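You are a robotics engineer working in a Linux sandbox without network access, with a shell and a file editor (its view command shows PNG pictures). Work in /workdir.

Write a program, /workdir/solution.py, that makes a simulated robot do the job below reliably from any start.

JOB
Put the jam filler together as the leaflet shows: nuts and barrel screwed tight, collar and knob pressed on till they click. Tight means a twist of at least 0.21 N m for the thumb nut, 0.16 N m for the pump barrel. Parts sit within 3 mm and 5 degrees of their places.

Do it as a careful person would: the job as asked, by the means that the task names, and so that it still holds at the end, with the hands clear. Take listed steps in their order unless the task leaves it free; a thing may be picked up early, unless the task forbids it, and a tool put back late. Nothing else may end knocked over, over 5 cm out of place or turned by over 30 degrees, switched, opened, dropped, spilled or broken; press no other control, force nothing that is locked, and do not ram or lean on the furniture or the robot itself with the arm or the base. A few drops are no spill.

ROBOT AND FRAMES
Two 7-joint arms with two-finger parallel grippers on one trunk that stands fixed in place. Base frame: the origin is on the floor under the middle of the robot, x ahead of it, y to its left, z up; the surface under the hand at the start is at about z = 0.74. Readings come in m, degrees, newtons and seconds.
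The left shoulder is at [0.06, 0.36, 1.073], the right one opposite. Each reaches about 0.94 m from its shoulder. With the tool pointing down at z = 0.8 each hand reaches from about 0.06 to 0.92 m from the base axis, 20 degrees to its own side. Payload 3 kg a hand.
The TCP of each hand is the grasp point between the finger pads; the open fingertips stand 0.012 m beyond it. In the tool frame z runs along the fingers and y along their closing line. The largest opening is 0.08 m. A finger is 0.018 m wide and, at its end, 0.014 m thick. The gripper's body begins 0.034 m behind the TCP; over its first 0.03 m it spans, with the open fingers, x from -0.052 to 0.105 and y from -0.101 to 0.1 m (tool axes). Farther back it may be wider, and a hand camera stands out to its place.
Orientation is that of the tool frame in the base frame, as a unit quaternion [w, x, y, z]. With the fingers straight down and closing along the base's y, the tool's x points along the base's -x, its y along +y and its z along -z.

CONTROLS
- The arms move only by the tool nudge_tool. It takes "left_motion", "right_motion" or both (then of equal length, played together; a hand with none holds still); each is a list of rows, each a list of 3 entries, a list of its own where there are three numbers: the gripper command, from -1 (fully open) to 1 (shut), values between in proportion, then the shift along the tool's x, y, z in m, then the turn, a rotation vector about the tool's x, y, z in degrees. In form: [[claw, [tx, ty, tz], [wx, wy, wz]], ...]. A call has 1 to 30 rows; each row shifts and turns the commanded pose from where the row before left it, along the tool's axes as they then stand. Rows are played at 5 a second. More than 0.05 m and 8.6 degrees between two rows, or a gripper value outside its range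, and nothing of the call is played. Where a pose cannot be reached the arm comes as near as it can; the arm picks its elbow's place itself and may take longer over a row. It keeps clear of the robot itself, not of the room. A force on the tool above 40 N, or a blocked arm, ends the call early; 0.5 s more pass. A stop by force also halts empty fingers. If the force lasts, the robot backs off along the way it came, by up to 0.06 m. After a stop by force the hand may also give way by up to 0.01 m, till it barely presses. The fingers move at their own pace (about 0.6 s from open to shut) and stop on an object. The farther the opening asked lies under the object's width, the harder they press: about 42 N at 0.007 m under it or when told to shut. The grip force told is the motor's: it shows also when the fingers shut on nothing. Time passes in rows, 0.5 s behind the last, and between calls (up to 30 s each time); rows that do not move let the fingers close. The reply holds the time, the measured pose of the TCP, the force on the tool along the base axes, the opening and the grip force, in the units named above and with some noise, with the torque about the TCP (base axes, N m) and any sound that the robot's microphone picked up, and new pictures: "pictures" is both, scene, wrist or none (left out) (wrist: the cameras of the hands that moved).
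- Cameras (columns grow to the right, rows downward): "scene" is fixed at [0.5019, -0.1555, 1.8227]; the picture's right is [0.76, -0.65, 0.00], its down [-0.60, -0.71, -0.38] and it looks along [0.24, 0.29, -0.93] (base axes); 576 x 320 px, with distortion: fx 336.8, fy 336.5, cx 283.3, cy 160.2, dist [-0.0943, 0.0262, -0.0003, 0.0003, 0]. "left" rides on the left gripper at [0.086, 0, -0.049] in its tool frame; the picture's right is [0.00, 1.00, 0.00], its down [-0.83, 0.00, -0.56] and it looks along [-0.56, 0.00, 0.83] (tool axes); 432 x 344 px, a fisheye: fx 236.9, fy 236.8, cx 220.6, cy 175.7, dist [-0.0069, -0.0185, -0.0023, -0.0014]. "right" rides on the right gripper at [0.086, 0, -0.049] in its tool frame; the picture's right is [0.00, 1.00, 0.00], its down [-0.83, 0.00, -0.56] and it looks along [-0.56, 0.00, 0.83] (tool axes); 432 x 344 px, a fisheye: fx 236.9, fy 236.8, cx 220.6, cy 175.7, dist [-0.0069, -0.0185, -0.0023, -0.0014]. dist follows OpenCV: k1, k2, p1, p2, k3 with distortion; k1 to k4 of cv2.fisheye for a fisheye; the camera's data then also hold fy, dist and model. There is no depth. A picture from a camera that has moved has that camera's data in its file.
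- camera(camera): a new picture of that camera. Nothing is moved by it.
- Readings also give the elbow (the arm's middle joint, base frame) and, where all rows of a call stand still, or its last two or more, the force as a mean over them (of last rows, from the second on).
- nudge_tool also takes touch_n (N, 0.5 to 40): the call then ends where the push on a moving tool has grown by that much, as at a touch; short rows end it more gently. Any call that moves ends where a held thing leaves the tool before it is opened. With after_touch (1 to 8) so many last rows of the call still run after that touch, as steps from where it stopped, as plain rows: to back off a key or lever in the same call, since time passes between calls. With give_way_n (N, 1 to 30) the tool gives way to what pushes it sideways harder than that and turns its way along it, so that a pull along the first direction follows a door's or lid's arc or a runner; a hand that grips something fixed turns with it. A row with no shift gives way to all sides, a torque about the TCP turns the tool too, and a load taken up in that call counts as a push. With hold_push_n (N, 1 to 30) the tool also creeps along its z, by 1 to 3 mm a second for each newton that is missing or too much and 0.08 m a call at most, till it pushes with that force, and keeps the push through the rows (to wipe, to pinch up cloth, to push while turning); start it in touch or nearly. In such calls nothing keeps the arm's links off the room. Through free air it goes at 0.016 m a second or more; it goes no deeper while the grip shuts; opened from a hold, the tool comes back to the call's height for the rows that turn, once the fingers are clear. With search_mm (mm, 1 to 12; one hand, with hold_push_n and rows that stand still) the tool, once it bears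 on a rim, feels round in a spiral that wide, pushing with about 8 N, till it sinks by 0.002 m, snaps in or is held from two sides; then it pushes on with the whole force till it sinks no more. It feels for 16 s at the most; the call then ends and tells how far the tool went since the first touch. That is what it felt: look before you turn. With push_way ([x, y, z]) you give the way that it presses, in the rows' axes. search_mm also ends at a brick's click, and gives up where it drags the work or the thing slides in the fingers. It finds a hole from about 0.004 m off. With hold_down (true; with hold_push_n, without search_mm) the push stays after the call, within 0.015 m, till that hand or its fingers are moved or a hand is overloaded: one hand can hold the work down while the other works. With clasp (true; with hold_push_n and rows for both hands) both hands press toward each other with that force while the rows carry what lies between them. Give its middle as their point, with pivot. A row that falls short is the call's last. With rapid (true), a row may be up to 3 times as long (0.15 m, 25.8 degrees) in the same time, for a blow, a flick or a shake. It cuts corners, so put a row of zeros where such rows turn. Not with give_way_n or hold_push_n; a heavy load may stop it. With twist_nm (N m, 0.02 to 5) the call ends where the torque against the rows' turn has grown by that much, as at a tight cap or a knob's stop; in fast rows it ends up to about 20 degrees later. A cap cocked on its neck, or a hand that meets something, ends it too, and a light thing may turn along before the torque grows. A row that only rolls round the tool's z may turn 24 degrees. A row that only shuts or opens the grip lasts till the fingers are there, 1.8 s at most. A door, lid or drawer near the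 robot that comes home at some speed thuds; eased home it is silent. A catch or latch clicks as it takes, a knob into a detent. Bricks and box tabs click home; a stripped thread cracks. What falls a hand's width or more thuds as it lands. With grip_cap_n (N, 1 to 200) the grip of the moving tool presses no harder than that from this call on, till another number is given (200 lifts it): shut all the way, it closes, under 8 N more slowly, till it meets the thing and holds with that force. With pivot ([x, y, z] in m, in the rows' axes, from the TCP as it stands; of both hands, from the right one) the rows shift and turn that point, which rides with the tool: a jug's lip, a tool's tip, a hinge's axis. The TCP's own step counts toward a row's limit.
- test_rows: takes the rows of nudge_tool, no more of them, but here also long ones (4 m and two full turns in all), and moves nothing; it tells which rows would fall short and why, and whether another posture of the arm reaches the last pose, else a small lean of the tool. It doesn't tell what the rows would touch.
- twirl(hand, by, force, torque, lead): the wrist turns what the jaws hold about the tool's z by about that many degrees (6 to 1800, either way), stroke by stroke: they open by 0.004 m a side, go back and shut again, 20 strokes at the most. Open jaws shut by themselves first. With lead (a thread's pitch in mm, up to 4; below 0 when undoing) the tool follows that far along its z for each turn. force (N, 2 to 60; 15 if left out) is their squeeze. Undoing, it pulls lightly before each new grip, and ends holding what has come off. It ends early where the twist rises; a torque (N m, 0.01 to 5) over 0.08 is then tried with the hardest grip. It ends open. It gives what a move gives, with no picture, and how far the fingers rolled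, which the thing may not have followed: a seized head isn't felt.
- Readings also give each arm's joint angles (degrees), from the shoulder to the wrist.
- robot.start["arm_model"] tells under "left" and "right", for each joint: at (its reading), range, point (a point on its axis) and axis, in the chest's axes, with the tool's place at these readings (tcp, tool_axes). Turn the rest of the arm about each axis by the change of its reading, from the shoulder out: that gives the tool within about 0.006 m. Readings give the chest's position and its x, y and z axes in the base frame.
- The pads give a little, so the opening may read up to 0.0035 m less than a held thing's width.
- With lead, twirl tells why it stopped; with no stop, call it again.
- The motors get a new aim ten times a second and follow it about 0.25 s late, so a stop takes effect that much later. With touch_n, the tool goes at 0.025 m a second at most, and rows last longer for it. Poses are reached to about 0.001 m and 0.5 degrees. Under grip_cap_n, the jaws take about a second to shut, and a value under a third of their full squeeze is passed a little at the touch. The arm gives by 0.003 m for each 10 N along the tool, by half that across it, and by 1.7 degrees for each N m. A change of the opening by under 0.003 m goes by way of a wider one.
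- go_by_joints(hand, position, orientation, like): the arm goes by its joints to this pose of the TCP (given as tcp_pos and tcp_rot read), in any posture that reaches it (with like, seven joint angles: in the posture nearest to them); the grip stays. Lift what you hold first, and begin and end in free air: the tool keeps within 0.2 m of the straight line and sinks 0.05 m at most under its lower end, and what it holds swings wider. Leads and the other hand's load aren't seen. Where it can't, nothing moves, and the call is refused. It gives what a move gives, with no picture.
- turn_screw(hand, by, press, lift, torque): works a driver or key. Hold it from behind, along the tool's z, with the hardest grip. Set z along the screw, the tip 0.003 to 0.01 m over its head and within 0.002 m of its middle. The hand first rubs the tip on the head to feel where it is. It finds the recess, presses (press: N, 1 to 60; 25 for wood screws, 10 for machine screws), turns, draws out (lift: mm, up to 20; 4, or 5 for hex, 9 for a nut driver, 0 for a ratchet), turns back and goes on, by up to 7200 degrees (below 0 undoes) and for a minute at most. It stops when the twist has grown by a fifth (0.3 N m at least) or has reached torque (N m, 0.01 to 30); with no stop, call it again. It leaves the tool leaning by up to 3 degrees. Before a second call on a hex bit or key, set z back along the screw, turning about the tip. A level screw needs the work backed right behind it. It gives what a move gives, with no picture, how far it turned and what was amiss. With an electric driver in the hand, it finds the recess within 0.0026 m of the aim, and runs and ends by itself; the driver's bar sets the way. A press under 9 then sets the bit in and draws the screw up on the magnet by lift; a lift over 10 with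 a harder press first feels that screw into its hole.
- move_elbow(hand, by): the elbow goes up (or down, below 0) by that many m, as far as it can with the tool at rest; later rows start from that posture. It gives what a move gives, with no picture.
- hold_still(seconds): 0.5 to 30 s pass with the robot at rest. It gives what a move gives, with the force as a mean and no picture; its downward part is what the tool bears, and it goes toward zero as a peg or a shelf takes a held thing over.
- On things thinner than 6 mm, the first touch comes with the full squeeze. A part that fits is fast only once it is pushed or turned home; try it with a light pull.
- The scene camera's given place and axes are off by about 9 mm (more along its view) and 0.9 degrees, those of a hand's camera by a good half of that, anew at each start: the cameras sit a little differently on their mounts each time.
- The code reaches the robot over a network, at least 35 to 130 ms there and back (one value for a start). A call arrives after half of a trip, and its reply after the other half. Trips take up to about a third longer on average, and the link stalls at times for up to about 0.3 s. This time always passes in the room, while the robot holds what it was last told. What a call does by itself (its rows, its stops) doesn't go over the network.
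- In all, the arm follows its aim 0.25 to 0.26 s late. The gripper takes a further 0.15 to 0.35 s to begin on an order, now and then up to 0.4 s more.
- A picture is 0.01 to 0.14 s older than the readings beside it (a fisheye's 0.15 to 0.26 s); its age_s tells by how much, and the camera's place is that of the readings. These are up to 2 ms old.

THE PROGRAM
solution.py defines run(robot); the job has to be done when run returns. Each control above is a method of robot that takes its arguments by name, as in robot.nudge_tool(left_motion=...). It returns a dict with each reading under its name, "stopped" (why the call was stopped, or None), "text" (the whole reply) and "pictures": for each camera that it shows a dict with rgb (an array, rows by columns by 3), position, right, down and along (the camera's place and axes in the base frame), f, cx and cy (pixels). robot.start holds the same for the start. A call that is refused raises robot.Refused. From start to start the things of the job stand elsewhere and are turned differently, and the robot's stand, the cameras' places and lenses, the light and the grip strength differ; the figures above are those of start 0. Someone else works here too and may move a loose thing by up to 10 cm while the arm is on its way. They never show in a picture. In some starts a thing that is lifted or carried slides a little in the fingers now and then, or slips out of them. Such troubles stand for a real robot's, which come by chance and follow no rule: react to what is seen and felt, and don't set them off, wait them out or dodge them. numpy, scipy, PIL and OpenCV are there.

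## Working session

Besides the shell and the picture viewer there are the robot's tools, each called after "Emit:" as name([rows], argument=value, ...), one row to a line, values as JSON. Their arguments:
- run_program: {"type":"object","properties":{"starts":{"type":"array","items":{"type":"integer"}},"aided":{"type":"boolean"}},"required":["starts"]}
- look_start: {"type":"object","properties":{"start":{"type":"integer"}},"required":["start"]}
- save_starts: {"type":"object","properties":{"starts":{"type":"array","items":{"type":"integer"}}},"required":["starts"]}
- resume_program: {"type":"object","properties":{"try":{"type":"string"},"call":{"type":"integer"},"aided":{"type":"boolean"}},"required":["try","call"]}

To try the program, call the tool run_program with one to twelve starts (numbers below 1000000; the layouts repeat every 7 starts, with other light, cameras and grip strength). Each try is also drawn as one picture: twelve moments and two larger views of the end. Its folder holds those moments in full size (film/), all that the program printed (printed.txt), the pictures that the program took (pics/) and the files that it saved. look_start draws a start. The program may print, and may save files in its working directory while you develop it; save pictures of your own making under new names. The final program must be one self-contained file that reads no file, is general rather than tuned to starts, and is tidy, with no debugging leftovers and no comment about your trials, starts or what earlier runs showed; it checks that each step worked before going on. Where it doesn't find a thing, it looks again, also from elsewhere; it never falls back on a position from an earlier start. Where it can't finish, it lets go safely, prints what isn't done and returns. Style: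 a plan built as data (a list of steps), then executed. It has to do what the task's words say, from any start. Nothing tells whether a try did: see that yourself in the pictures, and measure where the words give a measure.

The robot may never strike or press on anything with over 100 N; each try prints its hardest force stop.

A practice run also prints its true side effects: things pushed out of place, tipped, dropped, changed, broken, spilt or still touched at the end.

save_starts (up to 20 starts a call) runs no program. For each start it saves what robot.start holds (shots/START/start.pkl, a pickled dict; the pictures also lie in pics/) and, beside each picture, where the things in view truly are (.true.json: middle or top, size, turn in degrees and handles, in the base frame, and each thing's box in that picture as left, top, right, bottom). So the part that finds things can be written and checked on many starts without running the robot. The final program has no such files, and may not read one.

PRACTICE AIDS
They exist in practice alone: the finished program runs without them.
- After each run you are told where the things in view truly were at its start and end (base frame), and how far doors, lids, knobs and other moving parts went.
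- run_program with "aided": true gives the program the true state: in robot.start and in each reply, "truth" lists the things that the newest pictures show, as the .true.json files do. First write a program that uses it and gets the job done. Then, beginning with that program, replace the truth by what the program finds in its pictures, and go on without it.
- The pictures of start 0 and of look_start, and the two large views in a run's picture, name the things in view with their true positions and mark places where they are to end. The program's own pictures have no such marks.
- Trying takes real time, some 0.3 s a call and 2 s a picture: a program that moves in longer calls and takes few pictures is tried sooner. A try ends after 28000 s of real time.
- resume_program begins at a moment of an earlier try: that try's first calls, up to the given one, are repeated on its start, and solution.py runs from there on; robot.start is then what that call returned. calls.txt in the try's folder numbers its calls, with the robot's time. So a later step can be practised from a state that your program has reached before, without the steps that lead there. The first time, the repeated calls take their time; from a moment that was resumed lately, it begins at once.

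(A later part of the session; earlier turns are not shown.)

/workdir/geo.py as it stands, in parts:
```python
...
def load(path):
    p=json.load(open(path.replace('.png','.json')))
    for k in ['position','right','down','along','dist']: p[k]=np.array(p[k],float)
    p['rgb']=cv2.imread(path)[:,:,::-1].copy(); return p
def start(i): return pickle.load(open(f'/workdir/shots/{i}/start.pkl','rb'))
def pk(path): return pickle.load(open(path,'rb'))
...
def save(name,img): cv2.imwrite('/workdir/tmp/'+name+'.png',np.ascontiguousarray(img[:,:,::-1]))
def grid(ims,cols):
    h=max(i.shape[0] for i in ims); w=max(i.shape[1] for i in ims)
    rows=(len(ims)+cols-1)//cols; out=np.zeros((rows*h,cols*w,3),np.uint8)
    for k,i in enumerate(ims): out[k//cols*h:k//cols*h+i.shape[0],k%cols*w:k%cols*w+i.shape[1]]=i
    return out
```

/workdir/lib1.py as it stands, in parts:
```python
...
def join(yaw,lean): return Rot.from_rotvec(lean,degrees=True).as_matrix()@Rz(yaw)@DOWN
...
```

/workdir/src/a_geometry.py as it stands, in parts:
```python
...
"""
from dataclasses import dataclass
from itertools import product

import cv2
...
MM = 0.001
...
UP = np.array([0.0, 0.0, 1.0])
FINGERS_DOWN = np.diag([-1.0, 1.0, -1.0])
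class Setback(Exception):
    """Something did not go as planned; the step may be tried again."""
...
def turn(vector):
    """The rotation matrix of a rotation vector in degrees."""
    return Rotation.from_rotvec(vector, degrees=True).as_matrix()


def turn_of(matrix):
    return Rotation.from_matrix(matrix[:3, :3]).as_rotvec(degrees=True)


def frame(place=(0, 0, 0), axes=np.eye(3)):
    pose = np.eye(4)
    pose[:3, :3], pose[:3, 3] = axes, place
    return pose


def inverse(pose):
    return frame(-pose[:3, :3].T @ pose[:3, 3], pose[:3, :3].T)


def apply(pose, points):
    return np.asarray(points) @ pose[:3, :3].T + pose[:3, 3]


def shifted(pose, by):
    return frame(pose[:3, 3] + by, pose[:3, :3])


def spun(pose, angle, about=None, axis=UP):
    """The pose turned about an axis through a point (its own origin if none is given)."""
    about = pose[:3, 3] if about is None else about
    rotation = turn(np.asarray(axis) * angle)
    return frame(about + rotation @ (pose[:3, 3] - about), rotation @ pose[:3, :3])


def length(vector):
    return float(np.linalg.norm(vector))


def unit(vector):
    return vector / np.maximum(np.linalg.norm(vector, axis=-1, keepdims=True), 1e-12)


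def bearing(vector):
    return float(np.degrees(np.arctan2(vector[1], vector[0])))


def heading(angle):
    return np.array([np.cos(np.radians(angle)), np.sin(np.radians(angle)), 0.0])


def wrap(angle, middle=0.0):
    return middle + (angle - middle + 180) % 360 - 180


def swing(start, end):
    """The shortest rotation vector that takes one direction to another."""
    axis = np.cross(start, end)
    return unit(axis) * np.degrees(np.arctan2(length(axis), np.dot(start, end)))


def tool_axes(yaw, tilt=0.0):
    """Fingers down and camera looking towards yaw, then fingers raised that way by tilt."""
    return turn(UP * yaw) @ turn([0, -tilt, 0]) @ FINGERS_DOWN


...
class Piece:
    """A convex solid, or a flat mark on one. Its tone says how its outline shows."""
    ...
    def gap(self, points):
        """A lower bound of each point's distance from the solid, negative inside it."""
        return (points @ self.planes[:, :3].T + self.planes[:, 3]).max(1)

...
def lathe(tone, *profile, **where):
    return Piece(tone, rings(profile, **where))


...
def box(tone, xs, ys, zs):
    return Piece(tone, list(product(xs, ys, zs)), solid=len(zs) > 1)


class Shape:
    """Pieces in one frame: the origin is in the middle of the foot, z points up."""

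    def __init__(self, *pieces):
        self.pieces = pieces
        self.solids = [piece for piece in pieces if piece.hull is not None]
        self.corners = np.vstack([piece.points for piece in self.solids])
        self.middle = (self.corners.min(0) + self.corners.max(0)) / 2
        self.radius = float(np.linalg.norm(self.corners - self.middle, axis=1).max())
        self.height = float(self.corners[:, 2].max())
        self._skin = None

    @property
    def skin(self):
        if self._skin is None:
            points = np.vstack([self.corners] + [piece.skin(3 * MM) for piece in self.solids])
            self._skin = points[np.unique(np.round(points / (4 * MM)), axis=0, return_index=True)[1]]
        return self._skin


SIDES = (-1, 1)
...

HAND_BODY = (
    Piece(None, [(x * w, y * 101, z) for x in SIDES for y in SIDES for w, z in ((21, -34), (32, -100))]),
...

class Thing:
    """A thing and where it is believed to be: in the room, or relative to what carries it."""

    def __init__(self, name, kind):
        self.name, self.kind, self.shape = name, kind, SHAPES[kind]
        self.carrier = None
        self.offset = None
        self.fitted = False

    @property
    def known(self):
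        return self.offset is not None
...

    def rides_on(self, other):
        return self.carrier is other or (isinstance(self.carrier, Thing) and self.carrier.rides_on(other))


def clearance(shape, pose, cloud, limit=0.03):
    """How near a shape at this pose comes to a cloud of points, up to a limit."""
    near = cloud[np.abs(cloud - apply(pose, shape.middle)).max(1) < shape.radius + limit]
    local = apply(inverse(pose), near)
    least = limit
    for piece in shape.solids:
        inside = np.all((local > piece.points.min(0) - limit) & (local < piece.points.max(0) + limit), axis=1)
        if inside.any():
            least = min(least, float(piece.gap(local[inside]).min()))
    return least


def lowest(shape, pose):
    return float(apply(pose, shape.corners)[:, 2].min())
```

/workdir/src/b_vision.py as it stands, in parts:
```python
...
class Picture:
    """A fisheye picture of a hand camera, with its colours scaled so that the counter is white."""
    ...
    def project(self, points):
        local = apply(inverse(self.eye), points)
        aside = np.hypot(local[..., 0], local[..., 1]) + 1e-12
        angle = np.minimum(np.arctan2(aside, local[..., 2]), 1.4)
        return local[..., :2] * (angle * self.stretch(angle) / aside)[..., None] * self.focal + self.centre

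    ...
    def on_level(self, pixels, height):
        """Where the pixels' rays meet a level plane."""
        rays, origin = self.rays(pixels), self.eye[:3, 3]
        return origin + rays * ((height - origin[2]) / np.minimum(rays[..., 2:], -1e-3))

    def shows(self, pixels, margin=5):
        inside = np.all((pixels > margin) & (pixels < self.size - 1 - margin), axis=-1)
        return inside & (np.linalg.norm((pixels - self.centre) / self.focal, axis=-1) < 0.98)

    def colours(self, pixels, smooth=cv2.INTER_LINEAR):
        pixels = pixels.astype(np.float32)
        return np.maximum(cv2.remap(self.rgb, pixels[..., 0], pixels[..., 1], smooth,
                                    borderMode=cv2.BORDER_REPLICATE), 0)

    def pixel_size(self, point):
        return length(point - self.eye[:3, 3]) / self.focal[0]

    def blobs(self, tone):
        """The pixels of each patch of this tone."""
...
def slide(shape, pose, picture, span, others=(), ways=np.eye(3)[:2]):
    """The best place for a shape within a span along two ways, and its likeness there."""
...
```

View /workdir/start0/pics/000_scene.png

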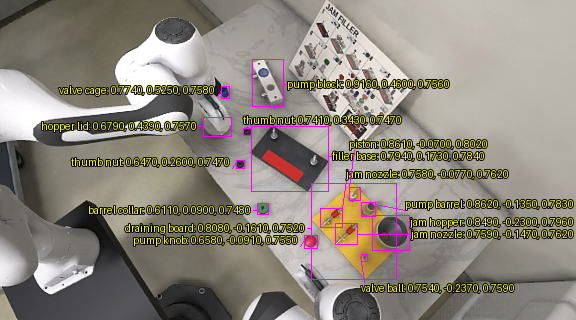

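```bash
cd /workdir && ls tmp runs runs/* | head -150; cat geo.py | head -70; python3 - <<'E'
import json
for s in range(7):
    import glob
    seen={}
    for f in sorted(glob.glob(f'shots/{s}/pics/*.true.json')):
        d=json.load(open(f))
        if s==0: print(f, type(d), (d if not isinstance(d,list) else d[:1]))
E
```

```text
runs:
002_start1
003_start6
004_start1
005_start1
006_start0
007_start1
007_start4

runs/002_start1:
pics

runs/003_start6:
calls.txt
film
film.png
leaf_17_23.pkl
leaf_17_31.pkl
leaf_17_40.pkl
leaf_17_48.pkl
leaf_17_56.pkl
leaf_25_23.pkl
leaf_25_31.pkl
leaf_25_40.pkl
leaf_25_48.pkl
leaf_25_56.pkl
leaf_9_23.pkl
leaf_9_31.pkl
leaf_9_40.pkl
leaf_9_48.pkl
leaf_9_56.pkl
leaf_all.pkl
pics
printed.txt
solution.py

runs/004_start1:
ball_a.pkl
barrel_a.pkl
barrel_b.pkl
base_a.pkl
base_b.pkl
base_c.pkl
block_a.pkl
block_b.pkl
block_c.pkl
cage_a.pkl
cage_b.pkl
calls.txt
collar_a.pkl
collar_b.pkl
film
film.png
hop_a.pkl
hop_b.pkl
knob_a.pkl
knob_b.pkl
lid_a.pkl
noz_a.pkl
noz_b.pkl
nut_a.pkl
nut_b.pkl
nut_c.pkl
pics
printed.txt
solution.py

runs/005_start1:
calls.txt
film
film.png
g1.pkl
g2.pkl
g3.pkl
g4.pkl
lid_a.pkl
nut_a.pkl
nut_b.pkl
nut_c.pkl
pics
printed.txt
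scene.pkl
shut.pkl
solution.py
stud.pkl
stud2.pkl
stud3.pkl

runs/006_start0:
L0.pkl
L1.pkl
L10.pkl
L11.pkl
L12.pkl
L13.pkl
L2.pkl
L3.pkl
L4.pkl
L5.pkl
L6.pkl
L7.pkl
L8.pkl
L9.pkl
after1.pkl
after2.pkl
blk0.pkl
blk1.pkl
blk2.pkl
calls.txt
film
film.png
pics
printed.txt
solution.py

runs/007_start1:
calls.txt
film
film.png
pics
printed.txt
solution.py

runs/007_start4:
calls.txt
film
film.png
pics
printed.txt
solution.py

tmp:
P.json
P3.json
P4.json
a.png
b.png
c.png
import numpy as np, cv2, json, pickle
from scipy.spatial.transform import Rotation as Rot
def axes(p): return np.array([p['right'],p['down'],p['along']],float)
def Kmat(p): return np.array([[p['f'],0,p['cx']],[0,p['fy'],p['cy']],[0,0,1.]])
def project(p,X):
    X=np.asarray(X,float); sh=X.shape[:-1]
    c=(X.reshape(-1,3)-p['position'])@axes(p).T
    d=np.asarray(p['dist'],float)
    if p['model']=='fisheye':
        r=np.hypot(c[:,0],c[:,1])+1e-12; t=np.arctan2(r,c[:,2])
        td=t*(1+d[0]*t**2+d[1]*t**4+d[2]*t**6+d[3]*t**8)
        x=c[:,0]/r*td; y=c[:,1]/r*td
    else:
        a=c[:,0]/c[:,2]; b=c[:,1]/c[:,2]; r2=a*a+b*b
        k=1+d[0]*r2+d[1]*r2*r2+d[4]*r2**3
        x=a*k+2*d[2]*a*b+d[3]*(r2+2*a*a); y=b*k+d[2]*(r2+2*b*b)+2*d[3]*a*b
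    return np.stack([p['f']*x+p['cx'],p['fy']*y+p['cy']],-1).reshape(sh+(2,))
def rays(p,uv):
    uv=np.asarray(uv,float); sh=uv.shape[:-1]; uv=uv.reshape(-1,2)
    d=np.asarray(p['dist'],float)
    if p['model']=='fisheye':
        x=(uv[:,0]-p['cx'])/p['f']; y=(uv[:,1]-p['cy'])/p['fy']; td=np.hypot(x,y)+1e-12; t=td.copy()
        for _ in range(12): t=td/(1+d[0]*t**2+d[1]*t**4+d[2]*t**6+d[3]*t**8)
        c=np.stack([x/td*np.sin(t),y/td*np.sin(t),np.cos(t)],-1)
    else:
        n=cv2.undistortPoints(uv.reshape(-1,1,2),Kmat(p),d).reshape(-1,2)
        c=np.c_[n,np.ones(len(n))]; c/=np.linalg.norm(c,axis=1)[:,None]
    return (c@axes(p)).reshape(sh+(3,))
def onplane(p,uv,z):
    r=rays(p,uv); return p['position']+r*((z-p['position'][2])/r[...,2])[...,None]
def tri(obs):
    A=np.zeros((3,3));b=np.zeros(3)
    for p,uv in obs:
        r=rays(p,uv); M=np.eye(3)-np.outer(r,r); A+=M; b+=M@np.asarray(p['position'])
    return np.linalg.solve(A,b)
def load(path):
    p=json.load(open(path.replace('.png','.json')))
    for k in ['position','right','down','along','dist']: p[k]=np.array(p[k],float)
    p['rgb']=cv2.imread(path)[:,:,::-1].copy(); return p
def start(i): return pickle.load(open(f'/workdir/shots/{i}/start.pkl','rb'))
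def pk(path): return pickle.load(open(path,'rb'))
def virtual(p,target,half,n=600,up=(0,0,1)):
    """pinhole view towards target, half = half width in m at the target"""
    target=np.array(target,float); d=target-p['position']; d/=np.linalg.norm(d)
    r=np.cross(d,up); r/=np.linalg.norm(r); dn=np.cross(d,r)
    g=np.linspace(-half,half,n); X=target+g[None,:,None]*r+g[:,None,None]*dn
    uv=project(p,X).astype(np.float32)
    return cv2.remap(p['rgb'],uv[...,0],uv[...,1],cv2.INTER_CUBIC)
def ortho(p,o,ex,ey,w,h,res):
    gx=np.arange(-w/2,w/2,res); gy=np.arange(-h/2,h/2,res)
    X=np.array(o)+gx[None,:,None]*np.array(ex)+gy[:,None,None]*np.array(ey)
    uv=project(p,X).astype(np.float32)
    return cv2.remap(p['rgb'],uv[...,0],uv[...,1],cv2.INTER_CUBIC)
def save(name,img): cv2.imwrite('/workdir/tmp/'+name+'.png',np.ascontiguousarray(img[:,:,::-1]))
def grid(ims,cols):
    h=max(i.shape[0] for i in ims); w=max(i.shape[1] for i in ims)
    rows=(len(ims)+cols-1)//cols; out=np.zeros((rows*h,cols*w,3),np.uint8)
    for k,i in enumerate(ims): out[k//cols*h:k//cols*h+i.shape[0],k%cols*w:k%cols*w+i.shape[1]]=i
    return out
shots/0/pics/000_left.true.json <class 'dict'> {'time_s': 0.0, 'things': [{'name': 'filler base', 'centre': [0.794, 0.173, 0.784], 'size': [0.24, 0.13, 0.089], 'yaw': -75.0, 'tilt': 0, 'foot_top_z': [0.74, 0.829], 'box': [91, 126, 217, 219]}, {'name': 'pump block', 'centre': [0.916, 0.46, 0.756], 'size': [0.19, 0.066, 0.032], 'yaw': -106.0, 'tilt': 0, 'foot_top_z': [0.74, 0.772], 'box': [240, 199, 323, 240]}, {'name': 'jam nozzle', 'centre': [0.758, -0.077, 0.762], 'size': [0.019, 0.019, 0.092], 'yaw': -89.0, 'tilt': 90, 'foot_top_z': [0.752, 0.771], 'box': [39, 143, 57, 181]}, {'name': 'jam nozzle', 'centre': [0.759, -0.147, 0.762], 'size': [0.019, 0.019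, 0.092], 'yaw': -89.0, 'tilt': 90, 'foot_top_z': [0.752, 0.771], 'box': [21, 146, 38, 181]}, {'name': 'valve cage', 'centre': [0.774, 0.525, 0.758], 'size': [0.028, 0.028, 0.037], 'yaw': -105.0, 'tilt': 0, 'foot_top_z': [0.74, 0.777], 'box': [316, 156, 336, 177]}, {'name': 'valve ball', 'centre': [0.754, -0.237, 0.759], 'size': [0.018, 0.018, 0.018], 'yaw': -89.0, 'tilt': 0, 'foot_top_z': [0.75, 0.768], 'box': [7, 160, 12, 167]}, {'name': 'jam hopper', 'centre': [0.849, -0.23, 0.796], 'size': [0.096, 0.096, 0.1], 'yaw': -89.0, 'tilt': 0, 'foot_top_z': [0.746, 0.846], 'box': [-5, 183, 33, 230]}, {'name': 'hopper lid', 'centre': [0.679, 0.439, 0.757], 'size': [0.1, 0.1, 0.034], 'yaw': -79.0, 'tilt': 0, 'foot_top_z': [0.74, 0.774], 'box': [263, 89, 319, 144]}, {'name': 'piston', 'centre': [0.861, -0.07, 0.802], 'size': [0.02, 0.02, 0.112], 'yaw': -89.0, 'tilt': 0, 'foot_top_z': [0.746, 0.858], 'box': [43, 194, 70, 231]}, {'name': 'thumb nut', 'centre': [0.647, 0.26, 0.747], 'size': [0.028, 0.028, 0.015], 'yaw': -58.0, 'tilt': 0, 'foot_top_z': [0.74, 0.755], 'box': [179, 90, 198, 108]}, {'name': 'thumb nut', 'centre': [0.741, 0.343, 0.747], 'size': [0.028, 0.028, 0.015], 'yaw': -86.0, 'tilt': 0, 'foot_top_z': [0.74, 0.755], 'box': [228, 140, 246, 156]}, {'name': 'pump barrel', 'centre': [0.862, -0.135, 0.783], 'size': [0.035, 0.035, 0.075], 'yaw': -89.0, 'tilt': 0, 'foot_top_z': [0.746, 0.821], 'box': [31, 190, 55, 219]}, {'name': 'barrel collar', 'centre': [0.611, 0.09, 0.748], 'size': [0.037, 0.037, 0.016], 'yaw': -74.0, 'tilt': 0, 'foot_top_z': [0.74, 0.756], 'box': [83, 74, 107, 99]}, {'name': 'pump knob', 'centre': [0.658, -0.091, 0.755], 'size': [0.038, 0.038, 0.031], 'yaw': -86.0, 'tilt': 0, 'foot_top_z': [0.74, 0.771], 'box': [22, 113, 39, 134]}, {'name': 'draining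 board', 'centre': [0.808, -0.161, 0.752], 'size': [0.25, 0.19, 0.024], 'yaw': -89.0, 'tilt': 0, 'foot_top_z': [0.74, 0.764], 'box': [-1, 137, 84, 208]}]}
shots/0/pics/000_right.true.json <class 'dict'> {'time_s': 0.0, 'things': [{'name': 'filler base', 'centre': [0.794, 0.173, 0.784], 'size': [0.24, 0.13, 0.089], 'yaw': -75.0, 'tilt': 0, 'foot_top_z': [0.74, 0.829], 'box': [339, 173, 425, 253]}, {'name': 'pump block', 'centre': [0.916, 0.46, 0.756], 'size': [0.19, 0.066, 0.032], 'yaw': -106.0, 'tilt': 0, 'foot_top_z': [0.74, 0.772], 'box': [406, 216, 443, 249]}, {'name': 'jam nozzle', 'centre': [0.758, -0.077, 0.762], 'size': [0.019, 0.019, 0.092], 'yaw': -89.0, 'tilt': 90, 'foot_top_z': [0.752, 0.771], 'box': [291, 183, 305, 222]}, {'name': 'jam nozzle', 'centre': [0.759, -0.147, 0.762], 'size': [0.019, 0.019, 0.092], 'yaw': -89.0, 'tilt': 90, 'foot_top_z': [0.752, 0.771], 'box': [258, 185, 269, 224]}, {'name': 'valve cage', 'centre': [0.774, 0.525, 0.758], 'size': [0.028, 0.028, 0.037], 'yaw': -105.0, 'tilt': 0, 'foot_top_z': [0.74, 0.777], 'box': [450, 189, 461, 204]}, {'name': 'valve ball', 'centre': [0.754, -0.237, 0.759], 'size': [0.018, 0.018, 0.018], 'yaw': -89.0, 'tilt': 0, 'foot_top_z': [0.75, 0.768], 'box': [211, 198, 221, 207]}, {'name': 'jam hopper', 'centre': [0.849, -0.23, 0.796], 'size': [0.096, 0.096, 0.1], 'yaw': -89.0, 'tilt': 0, 'foot_top_z': [0.746, 0.846], 'box': [193, 226, 247, 282]}, {'name': 'hopper lid', 'centre': [0.679, 0.439, 0.757], 'size': [0.1, 0.1, 0.034], 'yaw': -79.0, 'tilt': 0, 'foot_top_z': [0.74, 0.774], 'box': [445, 151, 464, 183]}, {'name': 'piston', 'centre': [0.861, -0.07, 0.802], 'size': [0.02, 0.02, 0.112], 'yaw': -89.0, 'tilt': 0, 'foot_top_z': [0.746, 0.858], 'box': [286, 235, 299, 257]}, {'name': 'thumb nut', 'centre': [0.647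, 0.26, 0.747], 'size': [0.028, 0.028, 0.015], 'yaw': -58.0, 'tilt': 0, 'foot_top_z': [0.74, 0.755], 'box': [424, 149, 434, 163]}, {'name': 'thumb nut', 'centre': [0.741, 0.343, 0.747], 'size': [0.028, 0.028, 0.015], 'yaw': -86.0, 'tilt': 0, 'foot_top_z': [0.74, 0.755], 'box': [428, 182, 436, 193]}, {'name': 'pump barrel', 'centre': [0.862, -0.135, 0.783], 'size': [0.035, 0.035, 0.075], 'yaw': -89.0, 'tilt': 0, 'foot_top_z': [0.746, 0.821], 'box': [255, 230, 275, 267]}, {'name': 'barrel collar', 'centre': [0.611, 0.09, 0.748], 'size': [0.037, 0.037, 0.016], 'yaw': -74.0, 'tilt': 0, 'foot_top_z': [0.74, 0.756], 'box': [376, 124, 396, 147]}, {'name': 'pump knob', 'centre': [0.658, -0.091, 0.755], 'size': [0.038, 0.038, 0.031], 'yaw': -86.0, 'tilt': 0, 'foot_top_z': [0.74, 0.771], 'box': [291, 146, 313, 169]}, {'name': 'draining board', 'centre': [0.808, -0.161, 0.752], 'size': [0.25, 0.19, 0.024], 'yaw': -89.0, 'tilt': 0, 'foot_top_z': [0.74, 0.764], 'box': [189, 177, 320, 247]}]}
shots/0/pics/000_scene.true.json <class 'dict'> {'time_s': 0.0, 'things': [{'name': 'filler base', 'centre': [0.794, 0.173, 0.784], 'size': [0.24, 0.13, 0.089], 'yaw': -75.0, 'tilt': 0, 'foot_top_z': [0.74, 0.829], 'box': [251, 126, 328, 191]}, {'name': 'pump block', 'centre': [0.916, 0.46, 0.756], 'size': [0.19, 0.066, 0.032], 'yaw': -106.0, 'tilt': 0, 'foot_top_z': [0.74, 0.772], 'box': [252, 59, 283, 106]}, {'name': 'jam nozzle', 'centre': [0.758, -0.077, 0.762], 'size': [0.019, 0.019, 0.092], 'yaw': -89.0, 'tilt': 90, 'foot_top_z': [0.752, 0.771], 'box': [320, 208, 342, 227]}, {'name': 'jam nozzle', 'centre': [0.759, -0.147, 0.762], 'size': [0.019, 0.019, 0.092], 'yaw': -89.0, 'tilt': 90, 'foot_top_z': [0.752, 0.771], 'box': [335, 223, 357, 244]}, {'name': 'valve cage', 'centre': [0.774, 0.525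, 0.758], 'size': [0.028, 0.028, 0.037], 'yaw': -105.0, 'tilt': 0, 'foot_top_z': [0.74, 0.777], 'box': [221, 86, 229, 98]}, {'name': 'valve ball', 'centre': [0.754, -0.237, 0.759], 'size': [0.018, 0.018, 0.018], 'yaw': -89.0, 'tilt': 0, 'foot_top_z': [0.75, 0.768], 'box': [361, 254, 367, 261]}, {'name': 'jam hopper', 'centre': [0.849, -0.23, 0.796], 'size': [0.096, 0.096, 0.1], 'yaw': -89.0, 'tilt': 0, 'foot_top_z': [0.746, 0.846], 'box': [372, 215, 409, 250]}, {'name': 'hopper lid', 'centre': [0.679, 0.439, 0.757], 'size': [0.1, 0.1, 0.034], 'yaw': -79.0, 'tilt': 0, 'foot_top_z': [0.74, 0.774], 'box': [203, 117, 231, 136]}, {'name': 'piston', 'centre': [0.861, -0.07, 0.802], 'size': [0.02, 0.02, 0.112], 'yaw': -89.0, 'tilt': 0, 'foot_top_z': [0.746, 0.858], 'box': [349, 187, 360, 200]}, {'name': 'thumb nut', 'centre': [0.647, 0.26, 0.747], 'size': [0.028, 0.028, 0.015], 'yaw': -58.0, 'tilt': 0, 'foot_top_z': [0.74, 0.755], 'box': [236, 160, 244, 168]}, {'name': 'thumb nut', 'centre': [0.741, 0.343, 0.747], 'size': [0.028, 0.028, 0.015], 'yaw': -86.0, 'tilt': 0, 'foot_top_z': [0.74, 0.755], 'box': [243, 128, 251, 135]}, {'name': 'pump barrel', 'centre': [0.862, -0.135, 0.783], 'size': [0.035, 0.035, 0.075], 'yaw': -89.0, 'tilt': 0, 'foot_top_z': [0.746, 0.821], 'box': [361, 202, 375, 216]}, {'name': 'barrel collar', 'centre': [0.611, 0.09, 0.748], 'size': [0.037, 0.037, 0.016], 'yaw': -74.0, 'tilt': 0, 'foot_top_z': [0.74, 0.756], 'box': [257, 203, 268, 214]}, {'name': 'pump knob', 'centre': [0.658, -0.091, 0.755], 'size': [0.038, 0.038, 0.031], 'yaw': -86.0, 'tilt': 0, 'foot_top_z': [0.74, 0.771], 'box': [304, 235, 317, 248]}, {'name': 'draining board', 'centre': [0.808, -0.161, 0.752], 'size': [0.25, 0.19, 0.024], 'yaw': -89.0, 'tilt': 0, 'foot_top_z': [0.74, 0.764], 'box':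 [311, 183, 396, 279]}]}
```

```bash
cd /workdir && python3 - <<'E'
import pickle,numpy as np
for s in range(7):
    d=pickle.load(open(f'shots/{s}/start.pkl','rb'))
    if s==0:
        print(list(d.keys()))
        for h in('left','right'):
            m=d['arm_model'][h]
            print(h,m if not isinstance(m,dict) else {k:v for k,v in m.items()})
    print(s,d['chest position'],d['left_tcp_pos'],d['right_tcp_pos'],d['left_joint angles'])
E
head -8 runs/006_start0/calls.txt | cut -c1-200; tail -3 runs/006_start0/calls.txt | cut -c1-200
```

```text
['stopped', 'text', 'time', 'left_tcp_pos', 'left_tcp_rot', 'left_force', 'left_moment', 'left_grip_width', 'left_grasp_force', 'left_joint angles', 'left_elbow', 'right_tcp_pos', 'right_tcp_rot', 'right_force', 'right_moment', 'right_grip_width', 'right_grasp_force', 'right_joint angles', 'right_elbow', 'chest position', 'chest axes', 'pictures', 'arm_model']
left {'at': [5.25, 2.13, -0.34, 114.1, 0.01, 63.78, 4.9], 'range': [[-164.0, 164.0], [-99.0, 99.0], [-164.0, 164.0], [6.0, 174.0], [-164.0, 164.0], [-33.0, 179.0], [-209.0, 119.0]], 'point': [[0.06, 0.36, 0.0], [0.06, 0.36, 0.0], [0.0717, 0.3589, 0.3158], [0.1538, 0.3519, 0.3127], [0.5334, 0.3193, 0.217], [0.5334, 0.3193, 0.217], [0.621, 0.3118, 0.11]], 'axis': [[0.0, 0.0, -1.0], [0.0915, 0.9958, 0.0], [-0.037, 0.0034, -0.9993], [0.0855, 0.9963, 0.0002], [-0.8938, 0.0766, 0.442], [0.0855, 0.9963, 0.0], [0.0001, 0.0, 1.0]], 'slides': [False, False, False, False, False, False, False], 'tcp': [0.621, 0.3118, 0.01], 'tool_axes': [[-1.0, 0.0001, 0.0001], [0.0001, 1.0, 0.0], [-0.0001, 0.0, -1.0]]}
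right {'at': [8.81, -4.91, 5.24, 128.64, 0.54, 56.26, 13.72], 'range': [[-164.0, 164.0], [-99.0, 99.0], [-164.0, 164.0], [6.0, 174.0], [-164.0, 164.0], [-33.0, 179.0], [-209.0, 119.0]], 'point': [[0.06, -0.36, 0.0], [0.06, -0.36, 0.0], [0.0333, -0.3641, 0.3148], [0.113, -0.3442, 0.3219], [0.4675, -0.2568, 0.1772], [0.4675, -0.2568, 0.1772], [0.553, -0.2359, 0.0702]], 'axis': [[0.0, 0.0, 1.0], [-0.1531, 0.9882, 0.0], [-0.0846, -0.0131, 0.9963], [-0.2423, 0.9702, -0.0078], [0.8078, 0.1973, -0.5555], [-0.2373, 0.9714, 0.0], [0.0, 0.0, -1.0]], 'slides': [False, False, False, False, False, False, False], 'tcp': [0.553, -0.2359, -0.0298], 'tool_axes': [[-1.0, -0.0001, 0.0], [-0.0001, 1.0, 0.0], [0.0, 0.0, -1.0]]}
0 [0.0001, -0.0, 1.073] [0.6211, 0.3119, 1.083] [0.553, -0.236, 1.0431] [5.2, 2.1, -0.3, 114.1, 0.0, 63.8, 4.9]
1 [0.0001, -0.0001, 1.0732] [0.5808, 0.3278, 1.0572] [0.4956, -0.1502, 1.1095] [2.2, -3.5, 1.3, 124.9, 0.1, 58.7, 3.5]
2 [-0.0, -0.0001, 1.073] [0.6335, 0.2802, 1.0759] [0.5087, -0.2115, 1.0067] [5.4, 5.2, 2.6, 111.3, -0.3, 63.5, 8.1]
3 [0.0, 0.0001, 1.073] [0.4631, 0.3176, 1.0958] [0.6443, -0.2272, 1.1004] [2.9, -26.1, 2.8, 141.5, 1.4, 64.6, 4.9]
4 [-0.0, 0.0001, 1.0728] [0.352, 0.6618, 1.0518] [0.5008, -0.2348, 1.0145] [-46.0, -20.9, 0.0, 143.7, 0.0, 57.1, -46.0]
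5 [-0.0, 0.0002, 1.0731] [0.5996, 0.3573, 1.0964] [0.5467, -0.2386, 1.0345] [0.4, -2.4, -0.1, 117.6, 0.0, 64.8, 0.3]
6 [0.0002, 0.0, 1.0729] [0.5047, 0.3184, 1.0637] [0.5478, -0.2097, 1.0138] [0.1, -16.9, 5.0, 138.1, 1.7, 58.8, 4.0]
1 2.2 s nudge_tool
2 2.3 s camera
3 3.9 s nudge_tool
4 4.0 s camera
5 6.0 s nudge_tool
6 6.1 s camera
7 8.0 s nudge_tool
8 8.1 s camera
56 78.2 s nudge_tool
57 79.4 s nudge_tool
58 80.6 s nudge_tool
```

```bash
cd /workdir && python3 - <<'E'
import re
s=open('src/a_geometry.py').read()
s=s.replace('''from dataclasses import dataclass
from itertools import product
''','''from dataclasses import dataclass, replace
from functools import lru_cache
from itertools import product
''')
old=s[s.index('HAND_BODY = ('):s.index('class Thing:')]
new='''HAND = Shape(
    Piece(None, [(x * w, y * 101, z) for x in SIDES for y in SIDES for w, z in ((21, -34), (32, -100))]),
    box(None, (-52, -20), (-20, 20), (-88, -44)),
    lathe(None, (46, -100), (46, -250)),
    box(None, (72, 105), (-15, 15), (-68, -36)),
    Piece(None, [(x, y * 6, z + dz) for x, z in ((20, -86), (80, -58)) for y in SIDES for dz in (-6, 6)]))
PALM = Shape(HAND.pieces[0])


@lru_cache(maxsize=None)
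def fingers(opening):
    """Both fingers in the tool frame, at an opening in whole millimetres."""
    half, pieces = opening / 2, []
    for side in SIDES:
        pieces.append(box(None, (-9, 9), (side * half, side * (half + 14)), (-11, 12)))
        pieces.append(Piece(None, [(x * w, side * (half + y), z) for x in SIDES for w, y, z in (
            (9, 7, -11), (9, 15, -11), (10.5, 4, -36), (10.5, 27, -36), (10.5, 27, -26))]))
    return Shape(*pieces)


'''
s=s.replace(old,new)
s=s.replace('''        self.fitted = False

''','''        self.fitted = False
        self.views = []

''')
s=s.replace('''    def rides_on(self, other):
        return self.carrier is other or (isinstance(self.carrier, Thing) and self.carrier.rides_on(other))
''','''    @property
    def root(self):
        """The loose thing that this one is fixed to, or itself."""
        return self.carrier.root if self.fitted else self
''')
old=s[s.index('def clearance('):s.index('def lowest(')]
new='''def clearance(shape, pose, cloud, limit=0.02):
    """How near a shape at this pose comes to a cloud of points, up to a limit."""
    corners = apply(pose, shape.corners)
    near = cloud[cloud[:, 2] > corners[:, 2].min() - limit]
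    local = apply(inverse(pose), near[within(near, corners, limit)])
    least = limit
    for piece in shape.solids:
        inside = within(local, piece.points, limit)
        if inside.any():
            least = min(least, float(piece.gap(local[inside]).min()))
    return least


def within(points, corners, margin):
    return np.all((points > corners.min(0) - margin) & (points < corners.max(0) + margin), axis=1)


'''
s=s.replace(old,new)
open('src/a_geometry.py','w').write(s)
E
cat > src/c_motion.py <<'E'


# ---------------------------------------------------------------- arms

def split(pose, near):
    """A tool's axes as a yaw (the one nearest to a given yaw) and a lean off the vertical."""
    lean = swing(-UP, pose[:3, 2])
    upright = turn(lean).T @ pose[:3, :3] @ FINGERS_DOWN
    return wrap(bearing(upright[:, 0]), near), lean


def apart(first, second):
    return length(first[:3, 3] - second[:3, 3])


class Arm:
    """One arm: its latest readings, its reach and the ways to move it."""

    LONGEST, WRIST_BEHIND, WRIST_ASIDE = 0.719, 0.207, 0.088
    CAMERA_PLACE, CAMERA_SIGHT = np.array([0.086, 0, -0.049]), unit(np.array([-0.56, 0, 0.83]))

    def __init__(self, robot, side):
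        self.robot, self.side = robot, side
        self.outward = 1 if side == "left" else -1
        self.shoulder = np.add(robot.start["chest position"], robot.start["arm_model"][side]["point"][0])
        self.rest = frame(self.shoulder + (0.42, 0.12 * self.outward, -0.03), FINGERS_DOWN)
        self.mount = np.eye(4)
        self.load = None
        self.claw = -1.0
        self.read(robot.start)

    def read(self, reply):
        w, x, y, z = reply[f"{self.side}_tcp_rot"]
        self.pose = frame(reply[f"{self.side}_tcp_pos"], Rotation.from_quat([x, y, z, w]).as_matrix())
        roll = self.outward * reply[f"{self.side}_joint angles"][-1]
        self.yaw = split(self.pose, self.facing(self.pose[:3, 3]) + roll)[0]
        self.force = np.array(reply[f"{self.side}_force"], float)
        self.moment = np.array(reply[f"{self.side}_moment"], float)
        self.opening = reply[f"{self.side}_grip_width"]
        self.stopped, self.text = reply["stopped"], reply["text"]

    @property
    def fingers(self):
        return fingers(round(max(self.opening, 0) / MM))

    def facing(self, point):
        return bearing(point - self.shoulder)

    def yaw_for(self, pose):
        """A pose's yaw as the wrist would have to wind to it."""
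        return split(pose, self.facing(pose[:3, 3]) - 45 * self.outward)[0]

    def winding(self, pose):
        return self.outward * (self.yaw_for(pose) - self.facing(pose[:3, 3]))

    def slack(self, pose):
        """How much of the arm's length is to spare at a pose."""
        along = pose[:3, 2]
        wrist = pose[:3, 3] - self.WRIST_BEHIND * along - self.shoulder
        depth = wrist @ along
        return self.LONGEST - float(np.hypot(length(wrist - depth * along) - self.WRIST_ASIDE, depth))

    def within_reach(self, pose, spare=2 * MM):
        """The pose, drawn towards the shoulder if it is too far out."""
        for _ in range(4):
            pose = shifted(pose, heading(self.facing(pose[:3, 3])) * min(0.0, self.slack(pose) - spare))
        return pose

    def vantage(self, target, distance, winding=0.0, lean=0.0):
        """A pose whose camera looks at a point, with the fingers raised outwards by lean."""
        facing = self.facing(target)
        axes = turn(-lean * heading(facing + 90)) @ tool_axes(facing + self.outward * winding)
        place = target - axes @ (distance * self.CAMERA_SIGHT + self.CAMERA_PLACE)
        return self.within_reach(frame(place, axes), 0.01)

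    def line(self, start, end, step=0.04):
        """Poses from start to end that are at most one row apart."""
        yaw, lean = split(start, self.yaw)
        to_yaw, to_lean = split(end, yaw)
        if abs(to_yaw - yaw) > 15:
            to_yaw = self.yaw_for(end)
        count = int(max(apart(start, end) / step, (abs(to_yaw - yaw) + length(to_lean - lean)) / 8)) + 1
        return [frame(start[:3, 3] + share * (end - start)[:3, 3],
                      turn(lean + share * (to_lean - lean)) @ tool_axes(yaw + share * (to_yaw - yaw)))
                for share in np.arange(1, count + 1) / count]

    def call(self, control, **arguments):
        self.read(getattr(self.robot, control)(**arguments))

    def play(self, poses, **options):
        """Takes the tool through these poses; it ends early where a call is stopped."""
        steps = [inverse(before) @ after for before, after in zip([self.pose] + poses, poses)]
        rows = [[self.claw, step[:3, 3].tolist(), turn_of(step).tolist()] for step in steps]
        for first in range(0, len(rows), 30):
            self.call("nudge_tool", **{f"{self.side}_motion": rows[first:first + 30]}, **options)
            if self.stopped:
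                break

    def follow(self, poses, **options):
        """Plays poses through free air and checks that the tool arrived."""
        self.play(poses, **options)
        if self.stopped or apart(self.pose, poses[-1]) > 0.012:
            raise Setback(f"the {self.side} hand did not arrive ({self.stopped or 'out of reach'})")

    def move(self, pose, step=0.04, **options):
        self.follow(self.line(self.pose, pose, step), **options)

    def settle(self, pose, tolerance=0.5 * MM, tries=5):
        """Corrects what the joints' friction leaves of a move."""
        for _ in range(tries):
            if apart(self.pose, pose) < tolerance and length(turn_of(inverse(self.pose) @ pose)) < 0.5:
                break
            self.move(pose, 0.01)

    def feel(self, pose, force, step=1.5 * MM):
        """Moves slowly towards a pose and tells whether a touch ended the move."""
        self.play(self.line(self.pose, pose, step), touch_n=force)
        return bool(self.stopped)

    def grip(self, opening):
        """Sets the fingers; at 0 they shut with all their force."""
        self.claw = float(np.clip(1 - opening / 0.04, -1, 1))
        self.play([self.pose])

    def pause(self, seconds=0.5):
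        self.call("hold_still", seconds=seconds)

    def look(self):
        data = self.robot.camera(camera=self.side)["pictures"][self.side]
        return Picture(data, self, [(self.fingers, self.pose), (PALM, self.pose)])
E
python3 - <<'E'
import sys; sys.path.insert(0,'/workdir')
import os; os.chdir('/workdir')
from geo import *
ims=[]
for s in (1,3,5):
    d=start(s)
    ims+= [d['pictures']['left']['rgb'][::-1,::-1], d['pictures']['right']['rgb'][::-1,::-1], d['pictures']['scene']['rgb']]
save('a',grid(ims,3))
E
```

```text
(no output)
```

View /workdir/tmp/a.png

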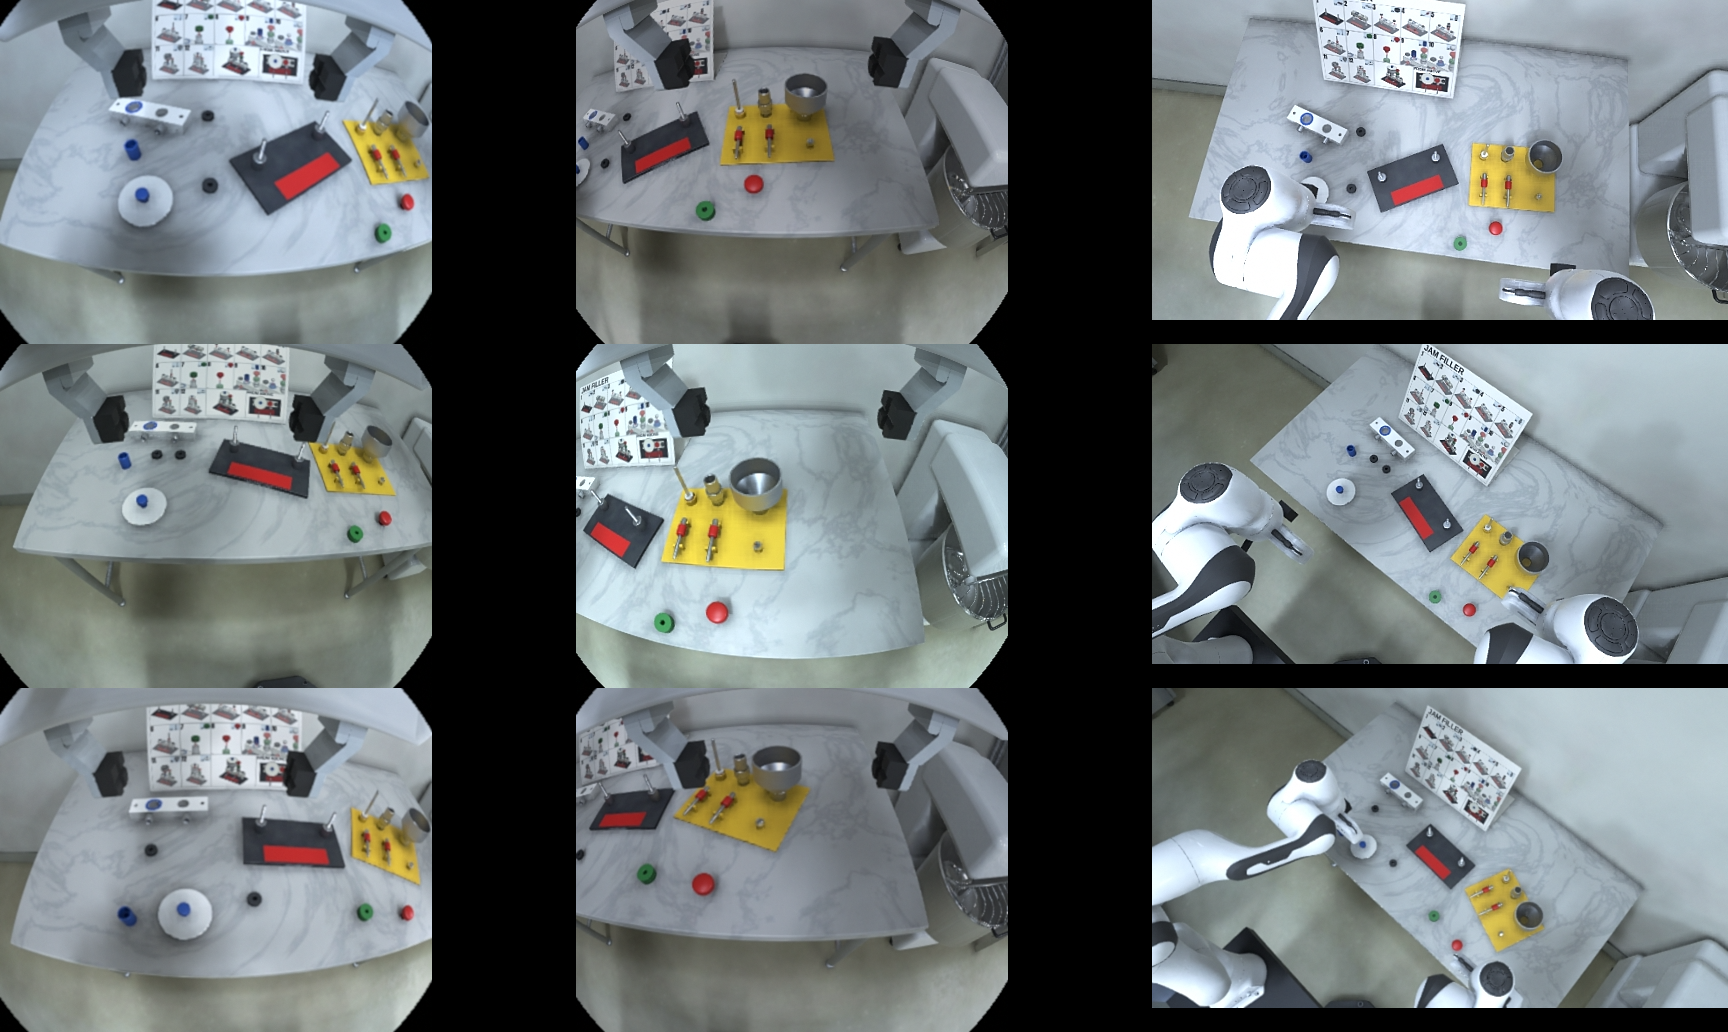

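```bash
cd /workdir && sed -i 's/self.rest = frame(self.shoulder + (0.42, 0.12 \* self.outward, -0.03), FINGERS_DOWN)/self.rest = frame(self.shoulder + (0.38, 0.03 * self.outward, -0.03), FINGERS_DOWN)/' src/c_motion.py
cat > src/d_search.py <<'E'


# ---------------------------------------------------------------- finding things

@dataclass(frozen=True)
class Mark:
    """The coloured patch that gives a thing away: tone, middle and sides (mm), step in yaw."""
    tone: str
    point: tuple
    sides: tuple
    step: int = 360


MARKS = {
    "base": Mark("red", (0, -40, 12), (40, 150), 90),
    "board": Mark("yellow", (0, 0, 6), (190, 250), 90),
    "block": Mark("blue", (-36, 0, 32), (42, 42), 4),
    "lid": Mark("blue", (0, 0, 23), (23, 28)),
    "cage": Mark("blue", (0, 0, 18), (27, 40)),
    "collar": Mark("green", (0, 0, 9), (37, 40)),
    "knob": Mark("red", (0, 0, 23), (37, 40)),
    "nut": Mark("dark", (0, 0, 9), (28, 30)),
    "nozzle": Mark("red", (0, 0, 28), (18, 21), 10),
}
FORWARDS = turn([90, 0, 0]) @ turn([0, 0, 90])
RACK = {
    "left nozzle": frame(np.array([-85, -4, 22]) * MM, FORWARDS),
    "right nozzle": frame(np.array([-15, -4, 22]) * MM, FORWARDS),
    "barrel": frame(np.array([-25, 55, 6]) * MM),
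    "piston": frame(np.array([-90, 55, 6]) * MM),
    "hopper": frame(np.array([70, 40, 6]) * MM),
    "ball": frame(np.array([75, -57, 10]) * MM),
}
LOOSE = ("base", "board", "block", "lid", "cage", "collar", "knob", "left nut", "right nut")
RESTING = (8, 8, 0, 0, 0, 5)
SEEN = 0.55


class Scene:
    """All that is known about the counter and the things on it."""

    def __init__(self):
        self.things = {name: Thing(name, name.split()[-1]) for name in LOOSE + tuple(RACK)}
        self.front = None

    def __getitem__(self, name):
        return self.things[name]

    def known(self, *without):
        return [thing for thing in self.things.values() if thing.known and thing not in without]

    def cloud(self, *without):
        return np.vstack([np.zeros((0, 3))] + [apply(thing.pose, thing.shape.skin) for thing in self.known(*without)])

    def screens(self, thing):
        return [(other.shape, other.pose) for other in self.known(thing)]

    def move(self, thing, pose):
        """Takes a thing to be at a pose, along with whatever it is fixed to."""
        thing.root.pose = pose @ inverse(thing.pose) @ thing.root.pose

    def touched(self):
        for thing in self.things.values():
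            thing.views = []

    def confirm(self, thing, picture, span=0.01):
        """Checks that a resting thing is about where it is thought to be, and measures it anew."""
        others = self.screens(thing)
        pose, quality = fit(thing.shape, thing.pose, [picture], RESTING, None, others)
        if quality < 0.8:
            nearby = slide(thing.shape, thing.pose, picture, span, others)[0]
            second = fit(thing.shape, nearby, [picture], RESTING, None, others)
            pose, quality = second if second[1] > quality + 0.05 else (pose, quality)
        log("confirm", thing, pose, quality, picture)  #DEV
        if quality < SEEN:
            return False
        thing.views = (thing.views[-1:] if apart(pose, thing.pose) < 2.5 * MM else []) + [picture]
        if len(thing.views) > 1:
            pose = fit(thing.shape, pose, thing.views, RESTING, None, others, (3, 2))[0]
        self.move(thing, pose)
        log("moved", thing, pose, quality, None)  #DEV
        return True

    def proposals(self, thing, picture):
        """Poses at which the picture might show the thing, from the patches of its colour."""
        mark, others = MARKS[thing.kind], self.screens(thing)
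        point = np.array(mark.point) * MM
        for pixels in picture.blobs(mark.tone):
            patch = picture.on_level(pixels, TABLE + point[2])
            centre, sides, angle = cv2.minAreaRect((patch[:, :2] / MM).astype(np.float32))
            ratio = np.sort(sides) / mark.sides
            centre = np.r_[np.array(centre) * MM, TABLE + point[2]]
            if ratio.min() < 0.55 or ratio[0] > 1.6 or ratio[1] > 2.4 or picture.pixel_size(centre) > 2.5 * MM:
                continue
            poses = [frame(centre, turn(UP * (angle + yaw))) @ frame(-point) for yaw in range(0, 360, mark.step)]
            span = max(0.006, 0.08 * mark.sides[1] * MM)
            yield max((slide(thing.shape, pose, picture, span, others) for pose in poses), key=lambda x: x[1])[0]

    def find(self, thing, pictures):
        """Looks for a thing all over these pictures and tells whether it is there."""
        others, cloud = self.screens(thing), self.cloud(thing)
        found = []
        for picture in pictures:
            for pose in self.proposals(thing, picture):
                pose = fit(thing.shape, pose, [picture], RESTING, None, others)[0]
                if clearance(thing.shape, pose, cloud) > -4 * MM:
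                    pose, quality = fit(thing.shape, pose, pictures, RESTING, None, others)
                    found.append((quality, pose))
                    log("found", thing, pose, quality, picture)  #DEV
        quality, pose = max(found, key=lambda x: x[0], default=(0, None))
        if quality >= SEEN:
            thing.pose, thing.views = pose, []
        return quality >= SEEN

    def stock_board(self, pictures):
        """Takes the washed parts to be in their holders, with the board the way round that fits."""
        def evidence(pose):
            return sum(slide(self[name].shape, pose @ holder, picture, 0.005)[1]
                       for name, holder in RACK.items() for picture in pictures)

        board = self["board"]
        board.pose = max((board.pose, spun(board.pose, 180)), key=evidence)
        for name, holder in RACK.items():
            self[name].pose = board.pose @ holder

    def find_front(self, pictures):
        """Finds the counter's front edge: the first sharp line that runs all across."""
        xs, ys = np.arange(0.35, 0.8, 0.002), np.arange(-0.3, 0.6, 0.01)
        points = np.stack(np.broadcast_arrays(xs[:, None], ys[None], TABLE), -1)
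        steps = []
        for picture in pictures:
            pixels = picture.project(points)
            level, shown = np.log(picture.colours(pixels)[..., 2] + 0.05), picture.shows(pixels)
            steps.append(np.where(shown[6:] & shown[:-6], level[6:] - level[:-6], np.nan))
        steps = np.hstack(steps)
        counted = np.isfinite(steps).sum(1) >= 20
        self.front = float(xs[3:-3][counted][np.nanmedian(steps[counted], axis=1).argmax()])
E
cat >> off.py <<'E'
def log(*a,**k): pass
def truths(s):
    T={}
    for f in sorted(glob.glob(f'/workdir/shots/{s}/pics/*.true.json')):
        for t in json.load(open(f))['things']: T[(t['name'],tuple(t['centre']))]=t
    return list(T.values())
KIND={'filler base':'base','pump block':'block','jam nozzle':'nozzle','valve cage':'cage','valve ball':'ball','jam hopper':'hopper','hopper lid':'lid','piston':'piston','thumb nut':'nut','pump barrel':'barrel','barrel collar':'collar','pump knob':'knob','draining board':'board'}
def terr(thing,T):
    c=[t for t in T if KIND.get(t['name'])==thing.kind]
    if not c or not thing.known: return None
    t=min(c,key=lambda t:length(t['centre']-thing.middle)); return (thing.middle-t['centre'])*1e3,t
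class FakeRobot:
    def __init__(s,i): s.start=pk(f'/workdir/shots/{i}/start.pkl')
E
cat > o2.py <<'E'
from off import *
for s in range(14):
    R=FakeRobot(s); T=truths(s); sc=Scene(); out=[]
    arm=Arm(R,'left'); p=Picture(R.start['pictures']['left'],arm,[(arm.fingers,arm.pose),(PALM,arm.pose)])
    sc.find_front([p]); t0=time.time()
    Q={}
    def lg(tag,th,pose,q,pic): Q.setdefault(th.name,[]).append(round(q,2))
    import off; off.log=lg
    for n in LOOSE:
        ok=sc.find(sc[n],[p]); e=terr(sc[n],T)
        out.append(f"{n}:{'%.0f'%length(e[0][:2]) if ok and e else '-'}{sorted(Q.get(n,[]))[::-1][:3]}")
    print(s,round(sc.front,3),round(time.time()-t0,1),' '.join(out))
E
python3 o2.py
```

```text
0 0.542 6.6 base:9[] board:-[] block:-[] lid:10[] cage:11[] collar:7[] knob:7[] left nut:8[] right nut:8[]
1 0.544 5.0 base:7[] board:-[] block:-[] lid:10[] cage:10[] collar:3[] knob:0[] left nut:8[] right nut:8[]
2 0.548 13.5 base:5[] board:-[] block:5[] lid:3[] cage:3[] collar:4[] knob:5[] left nut:3[] right nut:3[]
3 0.542 4.9 base:5[] board:-[] block:-[] lid:4[] cage:-[] collar:5[] knob:-[] left nut:-[] right nut:-[]
4 0.52 3.3 base:-[] board:-[] block:-[] lid:16[] cage:-[] collar:-[] knob:-[] left nut:22[] right nut:-[]
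5 0.544 4.5 base:10[] board:-[] block:-[] lid:4[] cage:1[] collar:16[] knob:21[] left nut:8[] right nut:8[]
6 0.54 4.5 base:3[] board:-[] block:-[] lid:1[] cage:1[] collar:6[] knob:-[] left nut:1[] right nut:1[]
7 0.542 4.8 base:4[] board:-[] block:-[] lid:8[] cage:9[] collar:5[] knob:5[] left nut:5[] right nut:5[]
8 0.546 4.1 base:6[] board:-[] block:-[] lid:7[] cage:-[] collar:5[] knob:-[] left nut:6[] right nut:6[]
9 0.544 8.5 base:2[] board:-[] block:4[] lid:3[] cage:7[] collar:2[] knob:4[] left nut:2[] right nut:2[]
10 0.54 4.9 base:11[] board:-[] block:-[] lid:9[] cage:11[] collar:10[] knob:12[] left nut:13[] right nut:12[]
11 0.538 1.6 base:10[] board:-[] block:-[] lid:10[] cage:-[] collar:15[] knob:18[] left nut:8[] right nut:8[]
12 0.55 11.6 base:5[] board:-[] block:5[] lid:2[] cage:3[] collar:6[] knob:7[] left nut:3[] right nut:3[]
13 0.542 8.6 base:5[] board:-[] block:8[] lid:4[] cage:6[] collar:7[] knob:-[] left nut:7[] right nut:7[]
```

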